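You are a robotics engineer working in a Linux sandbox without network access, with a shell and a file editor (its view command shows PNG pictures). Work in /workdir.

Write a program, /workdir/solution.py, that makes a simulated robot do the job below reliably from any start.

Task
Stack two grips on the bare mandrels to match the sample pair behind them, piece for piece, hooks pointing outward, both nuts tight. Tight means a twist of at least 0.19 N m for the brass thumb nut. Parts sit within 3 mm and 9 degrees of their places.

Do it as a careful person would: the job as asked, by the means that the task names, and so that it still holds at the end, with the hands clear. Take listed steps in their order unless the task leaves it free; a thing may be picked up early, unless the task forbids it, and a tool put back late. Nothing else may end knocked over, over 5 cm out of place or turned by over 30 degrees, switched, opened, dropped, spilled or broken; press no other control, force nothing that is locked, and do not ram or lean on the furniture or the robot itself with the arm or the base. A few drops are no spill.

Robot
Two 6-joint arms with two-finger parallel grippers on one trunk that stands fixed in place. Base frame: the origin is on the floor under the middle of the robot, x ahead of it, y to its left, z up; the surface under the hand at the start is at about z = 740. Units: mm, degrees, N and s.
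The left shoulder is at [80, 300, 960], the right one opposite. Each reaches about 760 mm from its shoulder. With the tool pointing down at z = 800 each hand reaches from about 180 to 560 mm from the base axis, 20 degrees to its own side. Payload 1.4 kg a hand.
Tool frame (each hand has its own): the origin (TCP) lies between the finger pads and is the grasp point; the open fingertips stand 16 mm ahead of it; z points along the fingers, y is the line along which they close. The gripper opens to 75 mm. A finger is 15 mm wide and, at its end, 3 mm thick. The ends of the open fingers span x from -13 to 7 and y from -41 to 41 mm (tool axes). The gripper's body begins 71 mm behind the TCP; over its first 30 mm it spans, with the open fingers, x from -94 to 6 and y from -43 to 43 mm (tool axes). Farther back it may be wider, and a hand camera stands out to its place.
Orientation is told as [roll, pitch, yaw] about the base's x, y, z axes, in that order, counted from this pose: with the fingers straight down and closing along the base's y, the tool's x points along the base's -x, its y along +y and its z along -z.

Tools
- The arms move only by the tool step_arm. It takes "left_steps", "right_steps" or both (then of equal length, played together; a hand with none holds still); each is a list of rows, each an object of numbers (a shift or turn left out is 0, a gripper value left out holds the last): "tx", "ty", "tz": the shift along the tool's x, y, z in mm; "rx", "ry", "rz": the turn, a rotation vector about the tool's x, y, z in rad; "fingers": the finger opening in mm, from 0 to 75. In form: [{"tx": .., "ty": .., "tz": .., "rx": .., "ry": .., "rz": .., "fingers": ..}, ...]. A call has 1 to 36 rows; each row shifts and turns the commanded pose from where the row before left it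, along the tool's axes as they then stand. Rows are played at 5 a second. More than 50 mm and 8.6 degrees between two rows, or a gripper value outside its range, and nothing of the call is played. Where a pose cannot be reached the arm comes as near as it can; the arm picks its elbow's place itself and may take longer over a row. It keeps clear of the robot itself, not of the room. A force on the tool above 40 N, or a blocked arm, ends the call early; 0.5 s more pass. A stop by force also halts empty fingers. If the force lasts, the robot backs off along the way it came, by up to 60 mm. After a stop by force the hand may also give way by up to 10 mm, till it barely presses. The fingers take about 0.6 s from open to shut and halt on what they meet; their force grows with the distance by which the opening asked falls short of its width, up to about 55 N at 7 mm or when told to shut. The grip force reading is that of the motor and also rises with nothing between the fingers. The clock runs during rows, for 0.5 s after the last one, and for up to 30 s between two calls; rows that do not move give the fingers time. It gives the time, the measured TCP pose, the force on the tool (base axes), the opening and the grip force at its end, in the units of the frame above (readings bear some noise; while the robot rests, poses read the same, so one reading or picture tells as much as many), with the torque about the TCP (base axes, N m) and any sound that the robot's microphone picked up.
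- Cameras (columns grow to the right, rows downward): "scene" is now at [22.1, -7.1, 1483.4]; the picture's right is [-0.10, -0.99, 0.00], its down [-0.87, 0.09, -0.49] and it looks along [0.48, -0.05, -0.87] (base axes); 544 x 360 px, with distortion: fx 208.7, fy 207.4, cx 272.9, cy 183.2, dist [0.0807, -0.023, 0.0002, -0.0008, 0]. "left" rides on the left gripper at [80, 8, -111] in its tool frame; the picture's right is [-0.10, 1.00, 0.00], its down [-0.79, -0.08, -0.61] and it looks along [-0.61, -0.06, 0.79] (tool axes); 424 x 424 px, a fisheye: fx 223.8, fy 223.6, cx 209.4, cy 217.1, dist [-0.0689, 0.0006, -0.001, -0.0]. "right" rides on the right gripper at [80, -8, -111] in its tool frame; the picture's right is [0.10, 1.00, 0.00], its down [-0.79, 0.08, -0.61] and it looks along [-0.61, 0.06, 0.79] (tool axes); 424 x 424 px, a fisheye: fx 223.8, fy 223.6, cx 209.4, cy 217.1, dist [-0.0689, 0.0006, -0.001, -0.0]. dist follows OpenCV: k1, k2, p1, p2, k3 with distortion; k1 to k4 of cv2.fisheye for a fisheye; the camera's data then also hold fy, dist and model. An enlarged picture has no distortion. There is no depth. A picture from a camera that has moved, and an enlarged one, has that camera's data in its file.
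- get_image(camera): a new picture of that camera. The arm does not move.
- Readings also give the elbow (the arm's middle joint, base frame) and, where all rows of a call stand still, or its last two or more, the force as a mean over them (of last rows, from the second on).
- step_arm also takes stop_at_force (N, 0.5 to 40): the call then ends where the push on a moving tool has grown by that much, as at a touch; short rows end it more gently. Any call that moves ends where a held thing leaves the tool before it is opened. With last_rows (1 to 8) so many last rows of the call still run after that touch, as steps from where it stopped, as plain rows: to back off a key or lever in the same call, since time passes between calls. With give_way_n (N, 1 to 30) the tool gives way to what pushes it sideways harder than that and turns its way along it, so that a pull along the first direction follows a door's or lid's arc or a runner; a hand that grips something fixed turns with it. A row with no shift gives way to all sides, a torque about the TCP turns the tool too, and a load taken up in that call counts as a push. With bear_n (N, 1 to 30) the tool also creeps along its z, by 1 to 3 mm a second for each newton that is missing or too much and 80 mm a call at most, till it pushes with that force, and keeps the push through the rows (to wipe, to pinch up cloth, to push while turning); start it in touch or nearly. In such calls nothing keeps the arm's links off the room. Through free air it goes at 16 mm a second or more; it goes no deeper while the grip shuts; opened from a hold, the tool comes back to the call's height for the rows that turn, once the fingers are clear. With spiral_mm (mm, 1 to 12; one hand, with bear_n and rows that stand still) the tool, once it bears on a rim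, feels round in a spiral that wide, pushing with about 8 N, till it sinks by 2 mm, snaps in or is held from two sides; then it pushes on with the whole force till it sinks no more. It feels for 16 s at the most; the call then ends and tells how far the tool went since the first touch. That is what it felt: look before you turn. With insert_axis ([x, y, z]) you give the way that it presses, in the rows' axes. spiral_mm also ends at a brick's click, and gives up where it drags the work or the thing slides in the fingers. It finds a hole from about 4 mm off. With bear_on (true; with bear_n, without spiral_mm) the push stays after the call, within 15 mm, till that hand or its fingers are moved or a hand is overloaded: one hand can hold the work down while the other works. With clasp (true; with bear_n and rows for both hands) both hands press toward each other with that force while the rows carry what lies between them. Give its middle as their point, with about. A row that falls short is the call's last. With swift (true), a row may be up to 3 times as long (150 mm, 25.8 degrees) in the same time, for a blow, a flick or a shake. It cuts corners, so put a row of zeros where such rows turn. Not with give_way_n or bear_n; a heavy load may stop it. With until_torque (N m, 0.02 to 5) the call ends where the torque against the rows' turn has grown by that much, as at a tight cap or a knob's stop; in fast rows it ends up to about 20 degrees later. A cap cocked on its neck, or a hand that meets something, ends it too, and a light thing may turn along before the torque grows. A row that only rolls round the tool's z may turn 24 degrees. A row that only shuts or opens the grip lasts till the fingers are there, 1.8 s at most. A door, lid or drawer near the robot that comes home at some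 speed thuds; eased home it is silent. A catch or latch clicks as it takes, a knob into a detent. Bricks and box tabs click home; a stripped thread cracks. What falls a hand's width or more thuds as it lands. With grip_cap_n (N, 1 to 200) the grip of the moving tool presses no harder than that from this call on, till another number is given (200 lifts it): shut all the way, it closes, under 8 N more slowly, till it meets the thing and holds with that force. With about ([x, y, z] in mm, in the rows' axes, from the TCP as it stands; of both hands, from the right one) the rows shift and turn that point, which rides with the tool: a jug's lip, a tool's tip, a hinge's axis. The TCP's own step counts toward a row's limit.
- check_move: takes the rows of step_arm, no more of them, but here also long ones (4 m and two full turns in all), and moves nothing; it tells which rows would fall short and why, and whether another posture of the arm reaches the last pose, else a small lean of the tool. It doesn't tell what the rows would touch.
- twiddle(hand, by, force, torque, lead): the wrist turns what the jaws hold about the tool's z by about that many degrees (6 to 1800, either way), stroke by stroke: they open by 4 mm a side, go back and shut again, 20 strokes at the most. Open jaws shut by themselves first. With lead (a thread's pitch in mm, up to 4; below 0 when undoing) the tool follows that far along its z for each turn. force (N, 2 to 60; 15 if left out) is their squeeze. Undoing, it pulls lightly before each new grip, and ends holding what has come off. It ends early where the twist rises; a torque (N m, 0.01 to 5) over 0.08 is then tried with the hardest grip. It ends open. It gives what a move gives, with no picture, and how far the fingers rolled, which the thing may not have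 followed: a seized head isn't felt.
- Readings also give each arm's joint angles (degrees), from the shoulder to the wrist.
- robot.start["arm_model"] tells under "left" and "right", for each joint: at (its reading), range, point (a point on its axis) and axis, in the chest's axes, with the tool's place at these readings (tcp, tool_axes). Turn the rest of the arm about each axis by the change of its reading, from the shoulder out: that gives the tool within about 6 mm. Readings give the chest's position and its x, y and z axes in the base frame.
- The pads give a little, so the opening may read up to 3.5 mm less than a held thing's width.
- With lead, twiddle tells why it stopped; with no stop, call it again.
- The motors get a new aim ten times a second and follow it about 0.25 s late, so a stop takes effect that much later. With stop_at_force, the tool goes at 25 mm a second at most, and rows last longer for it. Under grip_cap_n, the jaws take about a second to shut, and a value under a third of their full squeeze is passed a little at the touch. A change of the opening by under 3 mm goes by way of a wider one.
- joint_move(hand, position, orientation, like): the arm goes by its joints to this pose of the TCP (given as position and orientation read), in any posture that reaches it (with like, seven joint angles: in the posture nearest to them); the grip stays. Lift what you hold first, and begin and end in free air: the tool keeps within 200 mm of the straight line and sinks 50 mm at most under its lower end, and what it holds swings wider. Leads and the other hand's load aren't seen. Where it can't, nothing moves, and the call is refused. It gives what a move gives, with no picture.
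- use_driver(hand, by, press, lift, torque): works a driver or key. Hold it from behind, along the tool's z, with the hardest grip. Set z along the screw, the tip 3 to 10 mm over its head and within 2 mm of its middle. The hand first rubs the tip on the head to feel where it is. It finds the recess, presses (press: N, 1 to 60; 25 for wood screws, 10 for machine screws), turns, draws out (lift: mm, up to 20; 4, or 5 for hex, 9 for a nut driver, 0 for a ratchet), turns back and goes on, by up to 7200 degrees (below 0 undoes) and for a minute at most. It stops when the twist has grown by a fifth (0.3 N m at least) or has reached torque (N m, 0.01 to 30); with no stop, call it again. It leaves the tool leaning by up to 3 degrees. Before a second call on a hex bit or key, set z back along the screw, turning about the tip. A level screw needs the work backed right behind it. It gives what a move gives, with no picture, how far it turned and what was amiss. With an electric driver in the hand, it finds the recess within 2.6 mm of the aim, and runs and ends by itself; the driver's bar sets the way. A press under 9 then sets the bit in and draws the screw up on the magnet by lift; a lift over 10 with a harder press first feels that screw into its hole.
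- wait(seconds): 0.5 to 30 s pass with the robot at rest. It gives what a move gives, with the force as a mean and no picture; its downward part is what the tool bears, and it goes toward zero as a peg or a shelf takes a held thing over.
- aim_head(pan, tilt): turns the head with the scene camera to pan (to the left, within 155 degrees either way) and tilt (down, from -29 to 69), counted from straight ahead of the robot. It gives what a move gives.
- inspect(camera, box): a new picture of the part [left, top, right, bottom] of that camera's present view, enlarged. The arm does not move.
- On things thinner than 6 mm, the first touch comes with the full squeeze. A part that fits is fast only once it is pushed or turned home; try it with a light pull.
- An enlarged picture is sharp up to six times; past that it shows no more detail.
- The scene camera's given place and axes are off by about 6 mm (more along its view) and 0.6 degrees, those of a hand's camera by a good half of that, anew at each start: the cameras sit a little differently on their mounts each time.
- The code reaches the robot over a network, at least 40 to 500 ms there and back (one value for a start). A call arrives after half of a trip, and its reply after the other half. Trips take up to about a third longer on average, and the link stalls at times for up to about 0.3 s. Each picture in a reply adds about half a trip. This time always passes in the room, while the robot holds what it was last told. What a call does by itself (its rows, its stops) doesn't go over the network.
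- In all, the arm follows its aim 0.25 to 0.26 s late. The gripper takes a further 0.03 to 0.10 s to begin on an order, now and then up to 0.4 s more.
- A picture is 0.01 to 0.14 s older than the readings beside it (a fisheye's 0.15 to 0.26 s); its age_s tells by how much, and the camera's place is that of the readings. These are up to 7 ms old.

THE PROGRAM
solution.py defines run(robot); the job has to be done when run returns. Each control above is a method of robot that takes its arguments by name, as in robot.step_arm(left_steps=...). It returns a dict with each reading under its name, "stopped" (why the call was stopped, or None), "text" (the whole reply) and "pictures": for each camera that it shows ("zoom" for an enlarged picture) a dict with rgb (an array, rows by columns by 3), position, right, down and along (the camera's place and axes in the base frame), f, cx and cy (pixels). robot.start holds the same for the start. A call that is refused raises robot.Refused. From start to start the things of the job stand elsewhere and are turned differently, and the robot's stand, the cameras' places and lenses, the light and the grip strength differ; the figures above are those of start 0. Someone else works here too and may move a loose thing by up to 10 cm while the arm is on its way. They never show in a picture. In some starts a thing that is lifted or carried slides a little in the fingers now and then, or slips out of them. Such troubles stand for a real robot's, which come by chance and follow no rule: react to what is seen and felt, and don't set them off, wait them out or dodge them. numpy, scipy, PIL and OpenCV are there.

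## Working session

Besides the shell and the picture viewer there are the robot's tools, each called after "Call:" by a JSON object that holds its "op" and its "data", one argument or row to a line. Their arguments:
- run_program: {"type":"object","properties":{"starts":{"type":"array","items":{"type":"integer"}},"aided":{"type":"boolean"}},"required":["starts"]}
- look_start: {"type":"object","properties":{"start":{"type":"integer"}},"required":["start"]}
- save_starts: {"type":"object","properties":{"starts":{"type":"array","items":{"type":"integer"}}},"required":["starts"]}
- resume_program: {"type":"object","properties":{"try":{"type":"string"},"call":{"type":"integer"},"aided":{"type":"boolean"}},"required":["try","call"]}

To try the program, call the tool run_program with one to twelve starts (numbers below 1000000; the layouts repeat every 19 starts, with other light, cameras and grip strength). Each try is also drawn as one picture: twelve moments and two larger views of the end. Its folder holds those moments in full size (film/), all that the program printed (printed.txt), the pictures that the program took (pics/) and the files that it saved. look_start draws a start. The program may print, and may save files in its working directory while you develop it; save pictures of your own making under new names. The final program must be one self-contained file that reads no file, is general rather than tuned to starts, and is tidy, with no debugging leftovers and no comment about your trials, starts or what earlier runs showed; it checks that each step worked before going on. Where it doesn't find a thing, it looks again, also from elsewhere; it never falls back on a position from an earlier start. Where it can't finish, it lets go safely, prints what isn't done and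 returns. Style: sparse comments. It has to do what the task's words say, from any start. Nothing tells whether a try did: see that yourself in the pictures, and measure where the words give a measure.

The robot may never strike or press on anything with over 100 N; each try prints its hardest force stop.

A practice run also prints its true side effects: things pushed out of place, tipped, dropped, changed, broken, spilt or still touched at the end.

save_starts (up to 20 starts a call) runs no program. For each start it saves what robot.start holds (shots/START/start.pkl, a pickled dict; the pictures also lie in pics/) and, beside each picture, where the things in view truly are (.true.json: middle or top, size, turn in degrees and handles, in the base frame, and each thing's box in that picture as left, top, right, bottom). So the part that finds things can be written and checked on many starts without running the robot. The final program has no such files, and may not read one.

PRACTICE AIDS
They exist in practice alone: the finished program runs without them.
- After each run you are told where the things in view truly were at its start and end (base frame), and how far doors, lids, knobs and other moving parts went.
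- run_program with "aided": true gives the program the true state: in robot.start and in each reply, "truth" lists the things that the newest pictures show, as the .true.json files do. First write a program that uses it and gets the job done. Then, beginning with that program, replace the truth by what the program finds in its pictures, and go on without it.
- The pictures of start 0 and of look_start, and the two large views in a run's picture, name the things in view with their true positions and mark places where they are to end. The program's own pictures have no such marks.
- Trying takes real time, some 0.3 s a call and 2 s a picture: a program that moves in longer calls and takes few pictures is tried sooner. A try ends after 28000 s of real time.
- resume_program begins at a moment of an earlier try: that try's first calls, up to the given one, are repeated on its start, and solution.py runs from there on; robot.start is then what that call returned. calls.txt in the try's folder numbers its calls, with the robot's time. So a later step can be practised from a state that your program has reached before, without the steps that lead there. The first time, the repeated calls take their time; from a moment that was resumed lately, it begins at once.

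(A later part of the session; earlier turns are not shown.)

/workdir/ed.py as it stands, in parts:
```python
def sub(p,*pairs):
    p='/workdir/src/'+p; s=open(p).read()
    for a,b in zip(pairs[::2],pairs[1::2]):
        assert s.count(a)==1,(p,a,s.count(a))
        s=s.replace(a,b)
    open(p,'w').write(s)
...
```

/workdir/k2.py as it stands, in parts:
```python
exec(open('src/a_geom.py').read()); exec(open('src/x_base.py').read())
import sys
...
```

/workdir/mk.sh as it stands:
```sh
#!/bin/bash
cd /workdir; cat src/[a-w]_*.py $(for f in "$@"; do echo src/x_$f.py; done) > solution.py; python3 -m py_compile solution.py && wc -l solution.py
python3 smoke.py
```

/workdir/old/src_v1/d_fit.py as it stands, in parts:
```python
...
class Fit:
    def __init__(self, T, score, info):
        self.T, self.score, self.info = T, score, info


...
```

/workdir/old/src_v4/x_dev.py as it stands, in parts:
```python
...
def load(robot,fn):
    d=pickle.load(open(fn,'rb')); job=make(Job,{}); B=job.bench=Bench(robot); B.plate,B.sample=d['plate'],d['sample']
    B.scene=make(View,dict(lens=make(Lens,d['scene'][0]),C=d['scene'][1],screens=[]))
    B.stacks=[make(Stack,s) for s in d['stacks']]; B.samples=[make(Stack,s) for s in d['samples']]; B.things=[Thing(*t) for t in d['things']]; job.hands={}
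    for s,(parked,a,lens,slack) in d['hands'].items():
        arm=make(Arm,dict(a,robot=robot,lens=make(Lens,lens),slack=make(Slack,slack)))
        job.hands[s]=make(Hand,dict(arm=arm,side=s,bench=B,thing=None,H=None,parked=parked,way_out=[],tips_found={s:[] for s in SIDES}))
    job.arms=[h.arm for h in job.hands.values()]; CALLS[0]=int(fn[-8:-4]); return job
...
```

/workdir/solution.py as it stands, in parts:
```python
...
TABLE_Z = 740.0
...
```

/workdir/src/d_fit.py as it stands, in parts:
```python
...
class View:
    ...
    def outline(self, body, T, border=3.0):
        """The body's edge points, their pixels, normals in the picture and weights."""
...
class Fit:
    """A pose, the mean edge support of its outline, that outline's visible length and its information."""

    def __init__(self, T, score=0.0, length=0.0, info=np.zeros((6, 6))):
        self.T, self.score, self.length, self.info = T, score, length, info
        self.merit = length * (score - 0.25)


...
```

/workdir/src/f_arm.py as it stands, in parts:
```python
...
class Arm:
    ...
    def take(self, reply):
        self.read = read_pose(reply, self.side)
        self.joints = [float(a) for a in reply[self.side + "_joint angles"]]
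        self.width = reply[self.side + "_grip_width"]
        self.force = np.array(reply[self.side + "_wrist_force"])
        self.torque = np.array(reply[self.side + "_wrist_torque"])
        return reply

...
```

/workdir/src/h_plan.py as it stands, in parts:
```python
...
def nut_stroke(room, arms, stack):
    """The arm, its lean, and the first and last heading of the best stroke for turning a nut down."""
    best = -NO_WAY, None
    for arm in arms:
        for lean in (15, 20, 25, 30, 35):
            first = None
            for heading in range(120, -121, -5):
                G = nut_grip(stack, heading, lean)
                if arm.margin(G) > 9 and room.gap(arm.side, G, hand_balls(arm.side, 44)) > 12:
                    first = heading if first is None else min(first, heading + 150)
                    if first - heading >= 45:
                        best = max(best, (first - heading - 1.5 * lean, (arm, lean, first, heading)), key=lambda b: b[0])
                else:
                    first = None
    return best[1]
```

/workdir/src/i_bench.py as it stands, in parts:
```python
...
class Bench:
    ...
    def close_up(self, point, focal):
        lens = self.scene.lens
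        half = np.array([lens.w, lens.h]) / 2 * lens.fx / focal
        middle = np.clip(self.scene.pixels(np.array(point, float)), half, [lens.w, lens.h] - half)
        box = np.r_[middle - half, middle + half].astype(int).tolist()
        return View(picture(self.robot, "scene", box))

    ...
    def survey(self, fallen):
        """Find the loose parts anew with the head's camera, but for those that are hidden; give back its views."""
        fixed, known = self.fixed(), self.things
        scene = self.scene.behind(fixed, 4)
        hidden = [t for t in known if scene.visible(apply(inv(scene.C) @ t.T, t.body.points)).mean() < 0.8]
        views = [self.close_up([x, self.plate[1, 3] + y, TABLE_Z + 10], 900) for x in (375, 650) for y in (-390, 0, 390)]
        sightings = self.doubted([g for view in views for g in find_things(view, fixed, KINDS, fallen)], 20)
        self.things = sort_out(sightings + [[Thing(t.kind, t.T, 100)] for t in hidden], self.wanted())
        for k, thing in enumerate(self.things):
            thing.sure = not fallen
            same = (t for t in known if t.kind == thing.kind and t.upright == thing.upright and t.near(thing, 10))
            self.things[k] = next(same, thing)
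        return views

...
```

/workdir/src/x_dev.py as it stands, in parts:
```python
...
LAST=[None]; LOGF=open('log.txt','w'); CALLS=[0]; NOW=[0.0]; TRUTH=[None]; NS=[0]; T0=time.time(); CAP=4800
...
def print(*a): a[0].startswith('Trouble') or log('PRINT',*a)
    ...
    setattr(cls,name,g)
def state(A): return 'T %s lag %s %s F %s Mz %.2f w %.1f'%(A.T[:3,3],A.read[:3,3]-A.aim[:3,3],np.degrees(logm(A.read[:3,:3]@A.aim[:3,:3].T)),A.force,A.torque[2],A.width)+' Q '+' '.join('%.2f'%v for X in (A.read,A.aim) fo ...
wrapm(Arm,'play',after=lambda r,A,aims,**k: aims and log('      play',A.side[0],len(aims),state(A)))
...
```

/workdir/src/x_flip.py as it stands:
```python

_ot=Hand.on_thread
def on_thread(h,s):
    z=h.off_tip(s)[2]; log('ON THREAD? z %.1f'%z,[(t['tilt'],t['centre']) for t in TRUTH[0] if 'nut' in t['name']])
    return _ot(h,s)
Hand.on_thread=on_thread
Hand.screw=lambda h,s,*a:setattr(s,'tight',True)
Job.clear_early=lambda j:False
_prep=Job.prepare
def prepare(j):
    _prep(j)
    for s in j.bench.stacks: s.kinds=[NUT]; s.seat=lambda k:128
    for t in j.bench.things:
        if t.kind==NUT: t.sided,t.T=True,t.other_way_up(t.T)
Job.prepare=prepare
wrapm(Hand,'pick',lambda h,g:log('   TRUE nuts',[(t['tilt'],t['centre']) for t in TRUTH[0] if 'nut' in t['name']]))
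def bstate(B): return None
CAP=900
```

```bash
cd /workdir && python3 - <<'E'
import sys; sys.path.insert(0,'/workdir')
from ed import *
sub('f_arm.py','''        self.force = np.array(reply[self.side + "_wrist_force"])
''','')
sub('x_dev.py','''A.force,A.torque[2]''','''np.array(LAST[0][A.side+'_wrist_force']),A.torque[2]''')
sub('d_fit.py','''    """A pose, the mean edge support of its outline, that outline's visible length and its information."""''',
'''    """A pose, the mean edge support of its outline, its information, and a merit that grows with the outline."""''',
'''        self.T, self.score, self.length, self.info = T, score, length, info
''','''        self.T, self.score, self.info = T, score, info
''')
sub('h_plan.py','''                        best = max(best, (first - heading - 1.5 * lean, (arm, lean, first, heading)), key=lambda b: b[0])
''','''                        worth = first - heading - 1.5 * lean
                        best = max(best, (worth, (arm, lean, first, heading)), key=lambda b: b[0])
''')
sub('i_bench.py','''        views = [self.close_up([x, self.plate[1, 3] + y, TABLE_Z + 10], 900) for x in (375, 650) for y in (-390, 0, 390)]
''','''        views = [self.close_up([x, self.plate[1, 3] + y, TABLE_Z + 10], 900)
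                 for x in (375, 650) for y in (-390, 0, 390)]
''')
s=open('src/a_geom.py').read()
open('src/a_geom.py','w').write('''"""Stack two grips on the bare mandrels to match the sample pair, and screw both nuts tight.

Poses are 4 x 4 matrices in the base frame, in mm and degrees; H is a held thing's pose in the tool's frame.
"""
'''+s)
E
./mk.sh run && head -8 solution.py && awk 'length>120' solution.py | wc -l; grep -n "#" solution.py | grep -v -- "----" | cut -c1-150; cp solution.py old/final_v1.py
```

```text
2294 solution.py
undefined: set()
unknown attrs: set()
smoke ok
   0    0.0 /tmp/smoke

"""Stack two grips on the bare mandrels to match the sample pair, and screw both nuts tight.

Poses are 4 x 4 matrices in the base frame, in mm and degrees; H is a held thing's pose in the tool's frame.
"""
import collections
import copy
import functools
import heapq
0
343:# A part's origin is the middle of its slot on the underside; x runs along the slot, toward the hook.
355:# What may point down, in a part's own axes, when it has fallen over or leans on something.
374:EDGE = 0.045    # slope of relative brightness per pixel that counts as half an edge
591:# A plate's origin is midway between its mandrels on its top; x points away from the robot.
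653:# Mean and spread of a top face's brightness, redness and yellowness against the bench top, as logarithms.
876:HAND_SHADE = 0.22       # by how much parts look darker from the hand than from the head
877:STICK = np.array([0.12, 0.38, 0.24, 0.25, 0.32, 0.28])      # by how many degrees a joint trails its aim
879:# Sections of a finger: z, front and back x, inner face, outer face at the front and at the back.
1016:                shift, turn = D[:3, 3].round(1), logm(D[:3, :3]).round(3)       # as finely as the robot takes them
1097:# Balls that fill a finger: z, radius, and their x.
1595:TIGHT = 0.38        # N m as read: the twist asked for, the joints' friction and a margin
```

Call:
{"op": "run_program", "data": {
  "starts": [80,81,82,83,84,85,86,87,88,89],
  "aided": false
}}

```text
start 80: the program ran to its end; ended at 1921 s after 1012 calls; force stops 0; side effects: none; picture: runs/038_start80/film.png
truly, at the start (base frame, mm): brass ferrule middle [641.0, 139.0, 748.0], turned -162.0 degrees; black horn ring middle [597.0, -72.0, 744.0], turned -33.0 degrees; white bone ring middle [486.0, 277.0, 744.0], turned 124.0 degrees; dark grip block middle [548.0, -263.0, 760.0], turned -50.0 degrees; white bone ring middle [417.0, -9.0, 744.0], turned -11.0 degrees; black horn ring middle [570.0, 147.0, 744.0], turned -118.0 degrees; dark hooked pommel middle [357.0, 147.0, 756.0], turned 148.0 degrees; brass end ring middle [501.0, -97.0, 744.0], turned 175.0 degrees; steel ferrule middle [615.0, 507.0, 748.0], turned -14.0 degrees; red resin ring middle [550.0, 71.0, 744.0], turned -175.0 degrees; pale grip block middle [397.0, 307.0, 754.0], turned -20.0 degrees; black horn ring middle [630.0, -145.0, 744.0], turned 124.0 degrees;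 pale grip block middle [438.0, 199.0, 754.0], turned 3.0 degrees; red resin ring middle [336.0, -337.0, 744.0], turned 112.0 degrees; pale hooked pommel middle [626.0, 241.0, 756.0], turned 61.0 degrees; brass thumb nut middle [538.0, -345.0, 746.0], turned -71.0 degrees
truly, at the end (base frame, mm): brass ferrule middle [495.0, 110.0, 764.0], turned 90.0 degrees; black horn ring middle [495.0, 110.0, 840.0], turned -91.0 degrees; white bone ring middle [495.0, 110.0, 784.0], turned 90.0 degrees; dark grip block middle [495.0, 110.0, 808.0], turned 90.0 degrees; white bone ring middle [495.0, 110.0, 832.0], turned -91.0 degrees; black horn ring middle [495.0, -10.0, 812.0], turned -90.0 degrees; dark hooked pommel middle [495.0, 122.0, 860.0], turned 89.0 degrees; brass end ring middle [495.0, 111.0, 880.0], turned 88.0 degrees; steel ferrule middle [495.0, -10.0, 764.0], turned 89.0 degrees; red resin ring middle [495.0, -9.0, 776.0], turned 90.0 degrees; pale grip block middle [495.0, -10.0, 794.0], turned -92.0 degrees; black horn ring middle [495.0, 110.0, 776.0], turned 90.0 degrees; pale grip block middle [495.0, -10.0, 830.0], turned -90.0 degrees; red resin ring middle [495.0, -10.0, 848.0], turned -91.0 degrees; pale hooked pommel middle [495.0, -22.0, 868.0], turned -90.0 degrees; brass thumb nut middle [495.0, -10.0, 890.0], turned -44.0 degrees

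start 81: the program ran to its end; ended at 2103 s after 1147 calls; force stops 0; side effects: none; picture: runs/038_start81/film.png
truly, at the start (base frame, mm): brass ferrule middle [328.0, 225.0, 748.0], turned -109.0 degrees; black horn ring middle [459.0, -186.0, 744.0], turned -77.0 degrees; white bone ring middle [417.0, 393.0, 744.0], turned 66.0 degrees; dark grip block middle [544.0, -226.0, 760.0], turned 51.0 degrees; white bone ring middle [657.0, -157.0, 744.0], turned 143.0 degrees; black horn ring middle [552.0, 64.0, 744.0], turned 168.0 degrees; dark hooked pommel middle [740.0, 324.0, 756.0], turned -89.0 degrees; brass end ring middle [551.0, -150.0, 744.0], turned 115.0 degrees; steel ferrule middle [392.0, 72.0, 748.0], turned 113.0 degrees; red resin ring middle [360.0, 9.0, 744.0], turned 18.0 degrees; pale grip block middle [281.0, 6.0, 754.0], turned -2.0 degrees; black horn ring middle [359.0, -260.0, 744.0], turned -22.0 degrees; pale grip block middle [525.0, 137.0, 754.0], turned 101.0 degrees; red resin ring middle [515.0, -383.0, 744.0], turned 175.0 degrees; pale hooked pommel middle [625.0, 63.0, 756.0], turned -8.0 degrees; brass thumb nut middle [592.0, -358.0, 746.0], turned 156.0 degrees
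truly, at the end (base frame, mm): brass ferrule middle [495.0, 60.0, 764.0], turned 90.0 degrees; black horn ring middle [495.0, 60.0, 840.0], turned -91.0 degrees; white bone ring middle [495.0, 61.0, 784.0], turned -90.0 degrees; dark grip block middle [495.0, 60.0, 808.0], turned -90.0 degrees; white bone ring middle [495.0, 60.0, 832.0], turned 90.0 degrees; black horn ring middle [495.0, 60.0, 776.0], turned 93.0 degrees; dark hooked pommel middle [495.0, 72.0, 860.0], turned 89.0 degrees; brass end ring middle [495.0, 60.0, 880.0], turned 89.0 degrees; steel ferrule middle [495.0, -60.0, 764.0], turned 90.0 degrees; red resin ring middle [495.0, -60.0, 848.0], turned 90.0 degrees; pale grip block middle [495.0, -60.0, 794.0], turned 90.0 degrees; black horn ring middle [495.0, -59.0, 812.0], turned 89.0 degrees; pale grip block middle [495.0, -60.0, 830.0], turned 89.0 degrees; red resin ring middle [495.0, -60.0, 776.0], turned -90.0 degrees; pale hooked pommel middle [495.0, -72.0, 868.0], turned -93.0 degrees; brass thumb nut middle [495.0, -60.0, 890.0], turned 149.0 degrees
Trouble: the brass nut is not where it was.
Trouble: the brass nut is not where it was.

start 82: the program ran to its end; ended at 2085 s after 1092 calls; force stops 0; side effects: none; picture: runs/038_start82/film.png
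truly, at the start (base frame, mm): brass ferrule middle [584.0, -96.0, 748.0], turned 147.0 degrees; black horn ring middle [534.0, -213.0, 744.0], turned 72.0 degrees; white bone ring middle [493.0, 104.0, 744.0], turned -60.0 degrees; dark grip block middle [409.0, -378.0, 760.0], turned 87.0 degrees; white bone ring middle [385.0, -225.0, 744.0], turned 106.0 degrees; black horn ring middle [735.0, 189.0, 744.0], turned -133.0 degrees; dark hooked pommel middle [447.0, 312.0, 756.0], turned -75.0 degrees; brass end ring middle [501.0, -453.0, 744.0], turned -49.0 degrees; steel ferrule middle [555.0, -27.0, 748.0], turned -43.0 degrees; red resin ring middle [357.0, -70.0, 744.0], turned -175.0 degrees; pale grip block middle [329.0, 64.0, 754.0], turned -152.0 degrees; black horn ring middle [650.0, -16.0, 744.0], turned 137.0 degrees; pale grip block middle [400.0, -156.0, 754.0], turned -41.0 degrees; red resin ring middle [723.0, -283.0, 744.0], turned 47.0 degrees; pale hooked pommel middle [513.0, 236.0, 756.0], turned 157.0 degrees; brass thumb nut middle [474.0, -324.0, 746.0], turned -129.0 degrees
truly, at the end (base frame, mm): brass ferrule middle [495.0, 10.0, 764.0], turned 89.0 degrees; black horn ring middle [495.0, -110.0, 812.0], turned 89.0 degrees; white bone ring middle [495.0, 10.0, 832.0], turned -90.0 degrees; dark grip block middle [495.0, 10.0, 808.0], turned -89.0 degrees; white bone ring middle [495.0, 10.0, 784.0], turned 90.0 degrees; black horn ring middle [495.0, 10.0, 840.0], turned 89.0 degrees; dark hooked pommel middle [495.0, 23.0, 860.0], turned 89.0 degrees; brass end ring middle [495.0, 9.0, 880.0], turned 90.0 degrees; steel ferrule middle [495.0, -110.0, 764.0], turned 90.0 degrees; red resin ring middle [495.0, -110.0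, 776.0], turned -90.0 degrees; pale grip block middle [495.0, -110.0, 794.0], turned -91.0 degrees; black horn ring middle [495.0, 10.0, 776.0], turned 87.0 degrees; pale grip block middle [495.0, -110.0, 830.0], turned 89.0 degrees; red resin ring middle [495.0, -110.0, 848.0], turned 89.0 degrees; pale hooked pommel middle [495.0, -122.0, 868.0], turned -91.0 degrees; brass thumb nut middle [495.0, -110.0, 890.0], turned -123.0 degrees
Trouble: the brass ferrule is not where it was.
Trouble: the brass ring is not on its mandrel.

start 83: the program ran to its end; ended at 1762 s after 988 calls; force stops 0; side effects: none; picture: runs/038_start83/film.png
truly, at the start (base frame, mm): brass ferrule middle [555.0, 349.0, 748.0], turned -10.0 degrees; black horn ring middle [474.0, -33.0, 744.0], turned -48.0 degrees; white bone ring middle [571.0, 208.0, 744.0], turned 126.0 degrees; dark grip block middle [341.0, -209.0, 760.0], turned 15.0 degrees; white bone ring middle [544.0, -108.0, 744.0], turned 38.0 degrees; black horn ring middle [520.0, 472.0, 744.0], turned 25.0 degrees; dark hooked pommel middle [364.0, 263.0, 756.0], turned -172.0 degrees; brass end ring middle [400.0, 23.0, 744.0], turned 32.0 degrees; steel ferrule middle [552.0, 287.0, 748.0], turned -57.0 degrees; red resin ring middle [368.0, 159.0, 744.0], turned 115.0 degrees; pale grip block middle [678.0, 335.0, 754.0], turned 61.0 degrees; black horn ring middle [604.0, 51.0, 744.0], turned -141.0 degrees; pale grip block middle [347.0, 402.0, 754.0], turned 10.0 degrees; red resin ring middle [364.0, -83.0, 744.0], turned 158.0 degrees; pale hooked pommel middle [374.0, 493.0, 756.0], turned -139.0 degrees; brass thumb nut middle [601.0, -141.0, 746.0], turned 61.0 degrees
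truly, at the end (base frame, mm): brass ferrule middle [495.0, 160.0, 764.0], turned -91.0 degrees; black horn ring middle [495.0, 160.0, 840.0], turned -90.0 degrees; white bone ring middle [495.0, 160.0, 784.0], turned 90.0 degrees; dark grip block middle [495.0, 160.0, 808.0], turned 90.0 degrees; white bone ring middle [495.0, 160.0, 832.0], turned 90.0 degrees; black horn ring middle [495.0, 160.0, 776.0], turned -90.0 degrees; dark hooked pommel middle [495.0, 172.0, 860.0], turned 90.0 degrees; brass end ring middle [496.0, 161.0, 880.0], turned -91.0 degrees; steel ferrule middle [495.0, 40.0, 764.0], turned -90.0 degrees; red resin ring middle [495.0, 40.0, 848.0], turned 86.0 degrees; pale grip block middle [495.0, 40.0, 830.0], turned -92.0 degrees; black horn ring middle [495.0, 40.0, 812.0], turned -91.0 degrees; pale grip block middle [495.0, 40.0, 794.0], turned -91.0 degrees; red resin ring middle [495.0, 40.0, 776.0], turned -91.0 degrees; pale hooked pommel middle [495.0, 28.0, 868.0], turned -92.0 degrees; brass thumb nut middle [495.0, 40.0, 890.0], turned -34.0 degrees
Trouble: the black ring is not between the fingers.

start 84: the program ran to its end; ended at 1733 s after 927 calls; force stops 0; side effects: none; picture: runs/038_start84/film.png
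truly, at the start (base frame, mm): brass ferrule middle [470.0, 172.0, 748.0], turned 29.0 degrees; black horn ring middle [558.0, -434.0, 744.0], turned 31.0 degrees; white bone ring middle [574.0, -22.0, 744.0], turned 67.0 degrees; dark grip block middle [360.0, -209.0, 760.0], turned 176.0 degrees; white bone ring middle [307.0, -90.0, 744.0], turned -168.0 degrees; black horn ring middle [640.0, 354.0, 744.0], turned 39.0 degrees; dark hooked pommel middle [643.0, 191.0, 756.0], turned -85.0 degrees; brass end ring middle [417.0, -258.0, 744.0], turned 89.0 degrees; steel ferrule middle [568.0, 269.0, 748.0], turned -41.0 degrees; red resin ring middle [371.0, -152.0, 744.0], turned -159.0 degrees; pale grip block middle [320.0, 241.0, 754.0], turned 68.0 degrees; black horn ring middle [674.0, -155.0, 744.0], turned 64.0 degrees; pale grip block middle [386.0, 69.0, 754.0], turned 79.0 degrees; red resin ring middle [381.0, -372.0, 744.0], turned -131.0 degrees; pale hooked pommel middle [568.0, 144.0, 756.0], turned -100.0 degrees; brass thumb nut middle [531.0, -229.0, 746.0], turned 47.0 degrees
truly, at the end (base frame, mm): brass ferrule middle [495.0, 60.0, 764.0], turned -89.0 degrees; black horn ring middle [495.0, -60.0, 812.0], turned 89.0 degrees; white bone ring middle [495.0, 60.0, 832.0], turned 90.0 degrees; dark grip block middle [495.0, 60.0, 808.0], turned -91.0 degrees; white bone ring middle [495.0, 60.0, 784.0], turned 90.0 degrees; black horn ring middle [495.0, 60.0, 776.0], turned -90.0 degrees; dark hooked pommel middle [495.0, 73.0, 860.0], turned 90.0 degrees; brass end ring middle [494.0, 61.0, 880.0], turned 90.0 degrees; steel ferrule middle [495.0, -60.0, 764.0], turned -90.0 degrees; red resin ring middle [495.0, -60.0, 776.0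], turned -90.0 degrees; pale grip block middle [495.0, -60.0, 794.0], turned 89.0 degrees; black horn ring middle [495.0, 60.0, 840.0], turned 90.0 degrees; pale grip block middle [495.0, -59.0, 830.0], turned 89.0 degrees; red resin ring middle [495.0, -59.0, 848.0], turned -91.0 degrees; pale hooked pommel middle [496.0, -72.0, 868.0], turned -87.0 degrees; brass thumb nut middle [495.0, -60.0, 890.0], turned 61.0 degrees
Trouble: something is in the hand's way at the dark pommel.
Trouble: the right arm stopped: stopped in row 5 (right hand): the held thing left the tool; the commanded pose is now the measured one.

start 85: the program ran to its end; ended at 1924 s after 919 calls; force stops 0; side effects: none; picture: runs/038_start85/film.png
truly, at the start (base frame, mm): brass ferrule middle [295.0, 302.0, 748.0], turned -137.0 degrees; black horn ring middle [601.0, -33.0, 744.0], turned -176.0 degrees; white bone ring middle [349.0, 235.0, 744.0], turned -15.0 degrees; dark grip block middle [772.0, -269.0, 760.0], turned 18.0 degrees; white bone ring middle [376.0, -255.0, 744.0], turned -176.0 degrees; black horn ring middle [426.0, 246.0, 744.0], turned 48.0 degrees; dark hooked pommel middle [418.0, 116.0, 756.0], turned -143.0 degrees; brass end ring middle [478.0, -217.0, 744.0], turned -38.0 degrees; steel ferrule middle [545.0, 141.0, 748.0], turned 157.0 degrees; red resin ring middle [334.0, -95.0, 744.0], turned -114.0 degrees; pale grip block middle [631.0, 201.0, 754.0], turned 113.0 degrees; black horn ring middle [594.0, -515.0, 744.0], turned 65.0 degrees; pale grip block middle [405.0, -179.0, 754.0], turned -168.0 degrees; red resin ring middle [546.0, -183.0, 744.0], turned 18.0 degrees; pale hooked pommel middle [540.0, 258.0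, 756.0], turned -158.0 degrees; brass thumb nut middle [459.0, -315.0, 746.0], turned 96.0 degrees
truly, at the end (base frame, mm): brass ferrule middle [495.0, 10.0, 764.0], turned 90.0 degrees; black horn ring middle [495.0, -110.0, 812.0], turned -91.0 degrees; white bone ring middle [495.0, 10.0, 784.0], turned -90.0 degrees; dark grip block middle [495.0, 10.0, 808.0], turned 90.0 degrees; white bone ring middle [495.0, 10.0, 832.0], turned -90.0 degrees; black horn ring middle [495.0, 10.0, 776.0], turned -90.0 degrees; dark hooked pommel middle [495.0, 23.0, 860.0], turned 91.0 degrees; brass end ring middle [495.0, 9.0, 880.0], turned 91.0 degrees; steel ferrule middle [495.0, -110.0, 764.0], turned 89.0 degrees; red resin ring middle [495.0, -110.0, 848.0], turned -91.0 degrees; pale grip block middle [495.0, -110.0, 830.0], turned 89.0 degrees; black horn ring middle [495.0, 10.0, 840.0], turned 90.0 degrees; pale grip block middle [495.0, -110.0, 794.0], turned -90.0 degrees; red resin ring middle [495.0, -110.0, 776.0], turned 91.0 degrees; pale hooked pommel middle [495.0, -122.0, 868.0], turned -91.0 degrees; brass thumb nut middle [495.0, 10.0, 890.0], turned 42.0 degrees
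Trouble: the red ring is not where it was.
Trouble: the right arm stopped: stopped in row 8 (right hand): the held thing left the tool; the commanded pose is now the measured one.

start 86: the program ran to its end; ended at 1920 s after 987 calls; force stops 0; side effects: none; picture: runs/038_start86/film.png
truly, at the start (base frame, mm): brass ferrule middle [599.0, 227.0, 748.0], turned -68.0 degrees; black horn ring middle [567.0, -236.0, 744.0], turned 108.0 degrees; white bone ring middle [350.0, 171.0, 744.0], turned 106.0 degrees; dark grip block middle [334.0, -76.0, 760.0], turned -10.0 degrees; white bone ring middle [462.0, -228.0, 744.0], turned -94.0 degrees; black horn ring middle [461.0, 296.0, 744.0], turned -8.0 degrees; dark hooked pommel middle [422.0, 71.0, 756.0], turned 77.0 degrees; brass end ring middle [290.0, -262.0, 744.0], turned -39.0 degrees; steel ferrule middle [682.0, 239.0, 748.0], turned 68.0 degrees; red resin ring middle [530.0, -349.0, 744.0], turned -105.0 degrees; pale grip block middle [543.0, 371.0, 754.0], turned 5.0 degrees; black horn ring middle [613.0, -21.0, 744.0], turned 21.0 degrees; pale grip block middle [455.0, 180.0, 754.0], turned 0.0 degrees; red resin ring middle [580.0, 68.0, 744.0], turned -177.0 degrees; pale hooked pommel middle [282.0, 261.0, 756.0], turned 22.0 degrees; brass thumb nut middle [644.0, -279.0, 746.0], turned -122.0 degrees
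truly, at the end (base frame, mm): brass ferrule middle [495.0, 110.0, 764.0], turned -90.0 degrees; black horn ring middle [495.0, 110.0, 840.0], turned 90.0 degrees; white bone ring middle [495.0, 110.0, 784.0], turned 90.0 degrees; dark grip block middle [495.0, 110.0, 808.0], turned -90.0 degrees; white bone ring middle [495.0, 110.0, 832.0], turned -91.0 degrees; black horn ring middle [495.0, 110.0, 776.0], turned -90.0 degrees; dark hooked pommel middle [496.0, 123.0, 860.0], turned 89.0 degrees; brass end ring middle [495.0, 112.0, 880.0], turned 89.0 degrees; steel ferrule middle [495.0, -10.0, 764.0], turned 90.0 degrees; red resin ring middle [495.0, -10.0, 776.0], turned -91.0 degrees; pale grip block middle [495.0, -10.0, 794.0], turned -90.0 degrees; black horn ring middle [495.0, -10.0, 812.0], turned -90.0 degrees; pale grip block middle [495.0, -10.0, 830.0], turned 90.0 degrees; red resin ring middle [495.0, -10.0, 848.0], turned 89.0 degrees; pale hooked pommel middle [496.0, -22.0, 868.0], turned -87.0 degrees; brass thumb nut middle [495.0, 110.0, 890.0], turned 167.0 degrees
Trouble: the black ring is not where it was.

start 87: the program ran to its end; ended at 1759 s after 904 calls; force stops 0; side effects: none; picture: runs/038_start87/film.png
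truly, at the start (base frame, mm): brass ferrule middle [435.0, 330.0, 748.0], turned 167.0 degrees; black horn ring middle [547.0, 147.0, 744.0], turned -160.0 degrees; white bone ring middle [362.0, -43.0, 744.0], turned 180.0 degrees; dark grip block middle [413.0, -274.0, 760.0], turned -174.0 degrees; white bone ring middle [533.0, -231.0, 744.0], turned 100.0 degrees; black horn ring middle [477.0, 404.0, 744.0], turned -163.0 degrees; dark hooked pommel middle [565.0, -112.0, 756.0], turned 109.0 degrees; brass end ring middle [546.0, 42.0, 744.0], turned 90.0 degrees; steel ferrule middle [586.0, 273.0, 748.0], turned 52.0 degrees; red resin ring middle [397.0, -117.0, 744.0], turned -92.0 degrees; pale grip block middle [759.0, 259.0, 754.0], turned -115.0 degrees; black horn ring middle [595.0, -467.0, 744.0], turned 17.0 degrees; pale grip block middle [402.0, 96.0, 754.0], turned 11.0 degrees; red resin ring middle [350.0, -394.0, 744.0], turned 57.0 degrees; pale hooked pommel middle [428.0, 193.0, 756.0], turned 12.0 degrees; brass thumb nut middle [601.0, -238.0, 746.0], turned -85.0 degrees
truly, at the end (base frame, mm): brass ferrule middle [495.0, 61.0, 764.0], turned 89.0 degrees; black horn ring middle [495.0, 60.0, 840.0], turned 88.0 degrees; white bone ring middle [495.0, 61.0, 784.0], turned 90.0 degrees; dark grip block middle [495.0, 61.0, 808.0], turned -91.0 degrees; white bone ring middle [495.0, 61.0, 832.0], turned -91.0 degrees; black horn ring middle [495.0, 60.0, 776.0], turned 91.0 degrees; dark hooked pommel middle [496.0, 73.0, 860.0], turned 86.0 degrees; brass end ring middle [495.0, 61.0, 880.0], turned 83.0 degrees; steel ferrule middle [495.0, -59.0, 764.0], turned -90.0 degrees; red resin ring middle [495.0, -60.0, 776.0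], turned -90.0 degrees; pale grip block middle [495.0, -60.0, 830.0], turned -90.0 degrees; black horn ring middle [495.0, -60.0, 812.0], turned 90.0 degrees; pale grip block middle [495.0, -60.0, 794.0], turned 91.0 degrees; red resin ring middle [495.0, -59.0, 848.0], turned 90.0 degrees; pale hooked pommel middle [495.0, -72.0, 868.0], turned -89.0 degrees; brass thumb nut middle [495.0, 60.0, 890.0], turned -155.0 degrees

start 88: the program ran to its end; ended at 1733 s after 907 calls; force stops 0; side effects: none; picture: runs/038_start88/film.png
truly, at the start (base frame, mm): brass ferrule middle [376.0, 9.0, 748.0], turned -68.0 degrees; black horn ring middle [417.0, -144.0, 744.0], turned -164.0 degrees; white bone ring middle [578.0, 72.0, 744.0], turned -170.0 degrees; dark grip block middle [342.0, -231.0, 760.0], turned -179.0 degrees; white bone ring middle [430.0, -325.0, 744.0], turned 113.0 degrees; black horn ring middle [393.0, 443.0, 744.0], turned -30.0 degrees; dark hooked pommel middle [311.0, 73.0, 756.0], turned 77.0 degrees; brass end ring middle [716.0, -270.0, 744.0], turned -118.0 degrees; steel ferrule middle [595.0, 218.0, 748.0], turned 74.0 degrees; red resin ring middle [525.0, -278.0, 744.0], turned -143.0 degrees; pale grip block middle [449.0, 335.0, 754.0], turned -132.0 degrees; black horn ring middle [401.0, -454.0, 744.0], turned 175.0 degrees; pale grip block middle [314.0, 328.0, 754.0], turned 31.0 degrees; red resin ring middle [421.0, -74.0, 744.0], turned -62.0 degrees; pale hooked pommel middle [491.0, 178.0, 756.0], turned 51.0 degrees; brass thumb nut middle [421.0, -221.0, 746.0], turned -97.0 degrees
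truly, at the end (base frame, mm): brass ferrule middle [495.0, 60.0, 764.0], turned -90.0 degrees; black horn ring middle [495.0, 60.0, 840.0], turned -90.0 degrees; white bone ring middle [495.0, 60.0, 784.0], turned 90.0 degrees; dark grip block middle [495.0, 60.0, 808.0], turned -91.0 degrees; white bone ring middle [495.0, 60.0, 832.0], turned -90.0 degrees; black horn ring middle [495.0, 60.0, 776.0], turned -90.0 degrees; dark hooked pommel middle [495.0, 72.0, 860.0], turned 90.0 degrees; brass end ring middle [495.0, 61.0, 880.0], turned -90.0 degrees; steel ferrule middle [495.0, -60.0, 764.0], turned 91.0 degrees; red resin ring middle [495.0, -60.0, 776.0], turned -89.0 degrees; pale grip block middle [495.0, -60.0, 794.0], turned 90.0 degrees; black horn ring middle [495.0, -60.0, 812.0], turned -90.0 degrees; pale grip block middle [495.0, -60.0, 830.0], turned -89.0 degrees; red resin ring middle [495.0, -60.0, 848.0], turned -89.0 degrees; pale hooked pommel middle [496.0, -72.0, 868.0], turned -87.0 degrees; brass thumb nut middle [495.0, -60.0, 890.0], turned -91.0 degrees

start 89: the program ran to its end; ended at 2165 s after 1008 calls; force stops 0; side effects: none; picture: runs/038_start89/film.png
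truly, at the start (base frame, mm): brass ferrule middle [649.0, 405.0, 748.0], turned 123.0 degrees; black horn ring middle [443.0, -155.0, 744.0], turned 172.0 degrees; white bone ring middle [426.0, 356.0, 744.0], turned -10.0 degrees; dark grip block middle [626.0, -88.0, 760.0], turned 2.0 degrees; white bone ring middle [498.0, -475.0, 744.0], turned 61.0 degrees; black horn ring middle [460.0, 218.0, 744.0], turned -116.0 degrees; dark hooked pommel middle [509.0, 435.0, 756.0], turned -55.0 degrees; brass end ring middle [777.0, -189.0, 744.0], turned -53.0 degrees; steel ferrule middle [406.0, 254.0, 748.0], turned 1.0 degrees; red resin ring middle [472.0, -284.0, 744.0], turned 48.0 degrees; pale grip block middle [469.0, 283.0, 754.0], turned 145.0 degrees; black horn ring middle [381.0, 54.0, 744.0], turned 106.0 degrees; pale grip block middle [540.0, 172.0, 754.0], turned 119.0 degrees; red resin ring middle [350.0, -262.0, 744.0], turned -59.0 degrees; pale hooked pommel middle [604.0, 281.0, 756.0], turned 165.0 degrees; brass thumb nut middle [633.0, -263.0, 746.0], turned -2.0 degrees
truly, at the end (base frame, mm): brass ferrule middle [495.0, 60.0, 764.0], turned -90.0 degrees; black horn ring middle [495.0, 60.0, 840.0], turned 90.0 degrees; white bone ring middle [495.0, 60.0, 784.0], turned -89.0 degrees; dark grip block middle [495.0, 60.0, 808.0], turned -90.0 degrees; white bone ring middle [495.0, 60.0, 832.0], turned 90.0 degrees; black horn ring middle [495.0, 60.0, 776.0], turned 90.0 degrees; dark hooked pommel middle [495.0, 72.0, 860.0], turned 90.0 degrees; brass end ring middle [496.0, 61.0, 880.0], turned -90.0 degrees; steel ferrule middle [495.0, -60.0, 764.0], turned -93.0 degrees; red resin ring middle [495.0, -60.0, 776.0],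 turned 91.0 degrees; pale grip block middle [495.0, -60.0, 794.0], turned 90.0 degrees; black horn ring middle [495.0, -60.0, 812.0], turned 90.0 degrees; pale grip block middle [495.0, -60.0, 830.0], turned 92.0 degrees; red resin ring middle [495.0, -60.0, 848.0], turned 90.0 degrees; pale hooked pommel middle [496.0, -72.0, 868.0], turned -87.0 degrees; brass thumb nut middle [495.0, 60.0, 890.0], turned -57.0 degrees
Trouble: the red ring is not where it was.
Trouble: something is in the hand's way at the pale pommel.
Trouble: the left arm stopped: stopped in row 5 (left hand): the held thing left the tool; the commanded pose is now the measured one.
```

```bash
cd /workdir && export OMP_NUM_THREADS=1; python3 - <<'E'
import glob,cv2,numpy as np
ims=[]
for s in range(80,90):
    f=sorted(glob.glob('/workdir/runs/038_start%d/pics/*.png'%s),key=lambda p:int(p.split('/')[-1].split('_')[0]))[-1]
    im=cv2.imread(f); 
    if np.percentile(im,90)<70: im=(255*(im/255.)**.5).astype(np.uint8)
    im=cv2.resize(im,(408,270),interpolation=cv2.INTER_AREA); cv2.putText(im,str(s),(5,20),0,.7,(0,255,255),2); ims.append(im)
ims+= [np.zeros_like(ims[0])]*2
cv2.imwrite('/tmp/m.png',np.vstack([np.hstack(ims[i:i+4]) for i in (0,4,8)]))
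E
tail -n 12 runs/038_start80/calls.txt | cut -c1-260
```

```text
1001 1901.5 s step_arm
1002 1902.4 s step_arm
1003 1903.5 s step_arm
1004 1906.0 s step_arm
1005 1908.5 s step_arm
1006 1910.4 s step_arm
1007 1911.5 s step_arm
1008 1912.8 s step_arm
1009 1913.7 s joint_move
1010 1920.1 s step_arm
1011 1920.3 s inspect
1012 1920.6 s inspect
```

View /tmp/m.png

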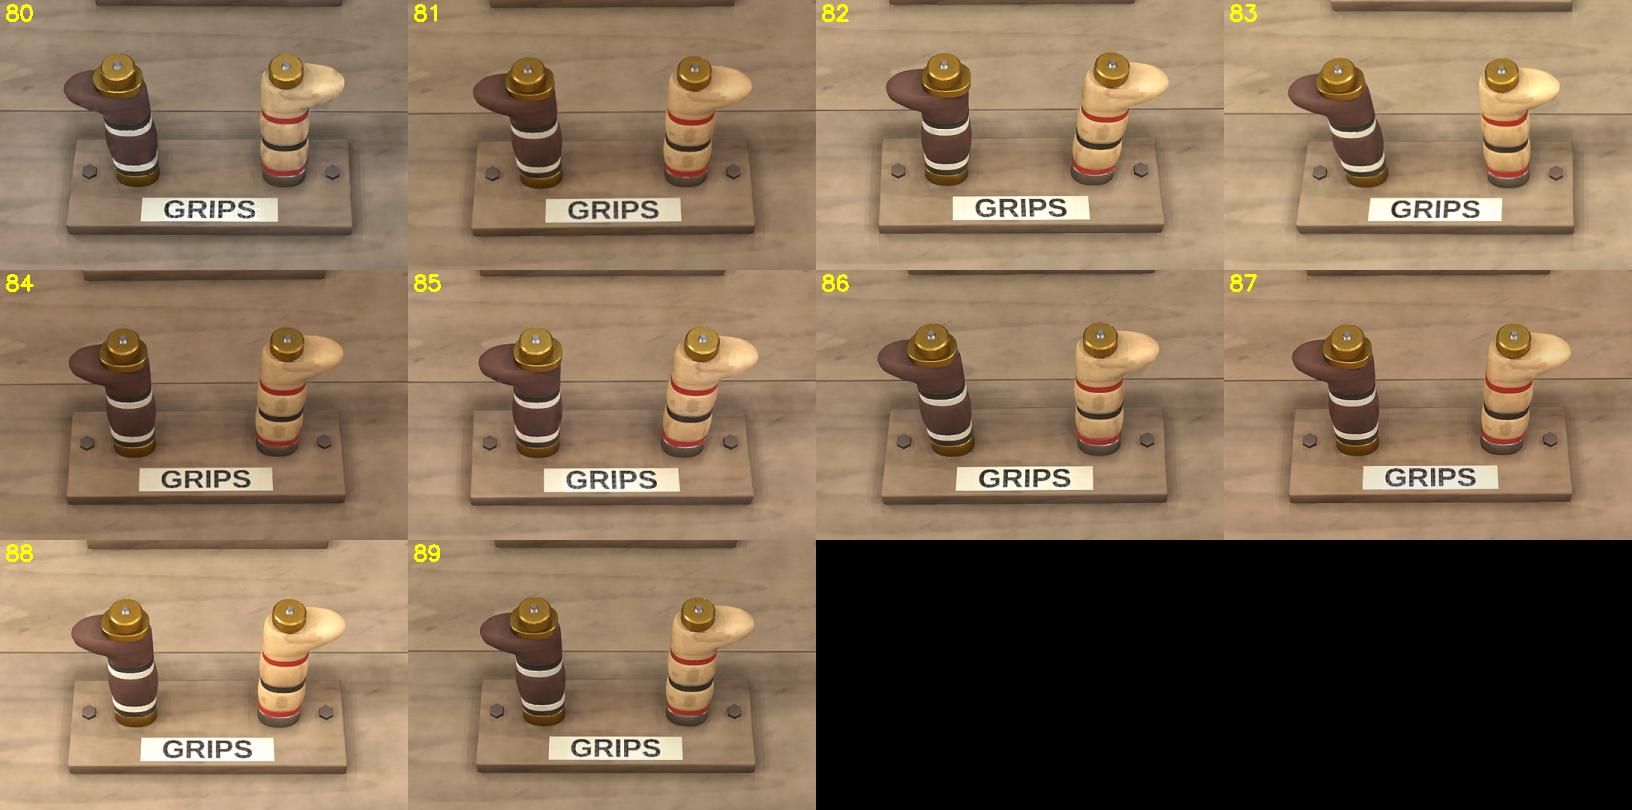

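```bash
cd /workdir && export OMP_NUM_THREADS=1; ls runs/038_start84/pics | head -4; cat > ev.py <<'E'
import glob,sys,json,re
def events(run):
    fs=sorted(glob.glob('/workdir/runs/%s/pics/*.png'%run),key=lambda p:int(p.split('/')[-1].split('_')[0]))
    P=[json.load(open(f[:-4]+'.json')) for f in fs]
    head=[p['position'][2]>1300 for p in P]
    ev=[i for i in range(20,len(fs)-6) if all(head[i:i+6]) and not head[i-1]]
    return fs,ev
if __name__=='__main__':
    for s in sys.argv[2:]:
        fs,ev=events('%s_start%s'%(sys.argv[1],s)); print(s,len(fs),[(i,fs[i].split('/')[-1]) for i in ev])
E
python3 ev.py 038 81 82 83 84 85 86 89
```

```text
000_left.json
000_left.png
000_right.json
000_right.png
81 231 [(198, '835_zoom.png'), (206, '854_zoom.png')]
82 250 [(121, '538_zoom.png'), (209, '841_zoom.png')]
83 202 [(155, '800_zoom.png')]
84 214 [(165, '711_zoom.png'), (197, '824_zoom.png')]
85 212 [(35, '111_zoom.png'), (195, '807_zoom.png')]
86 219 [(65, '218_zoom.png')]
89 230 [(33, '101_zoom.png'), (91, '322_zoom.png'), (128, '594_zoom.png')]
```

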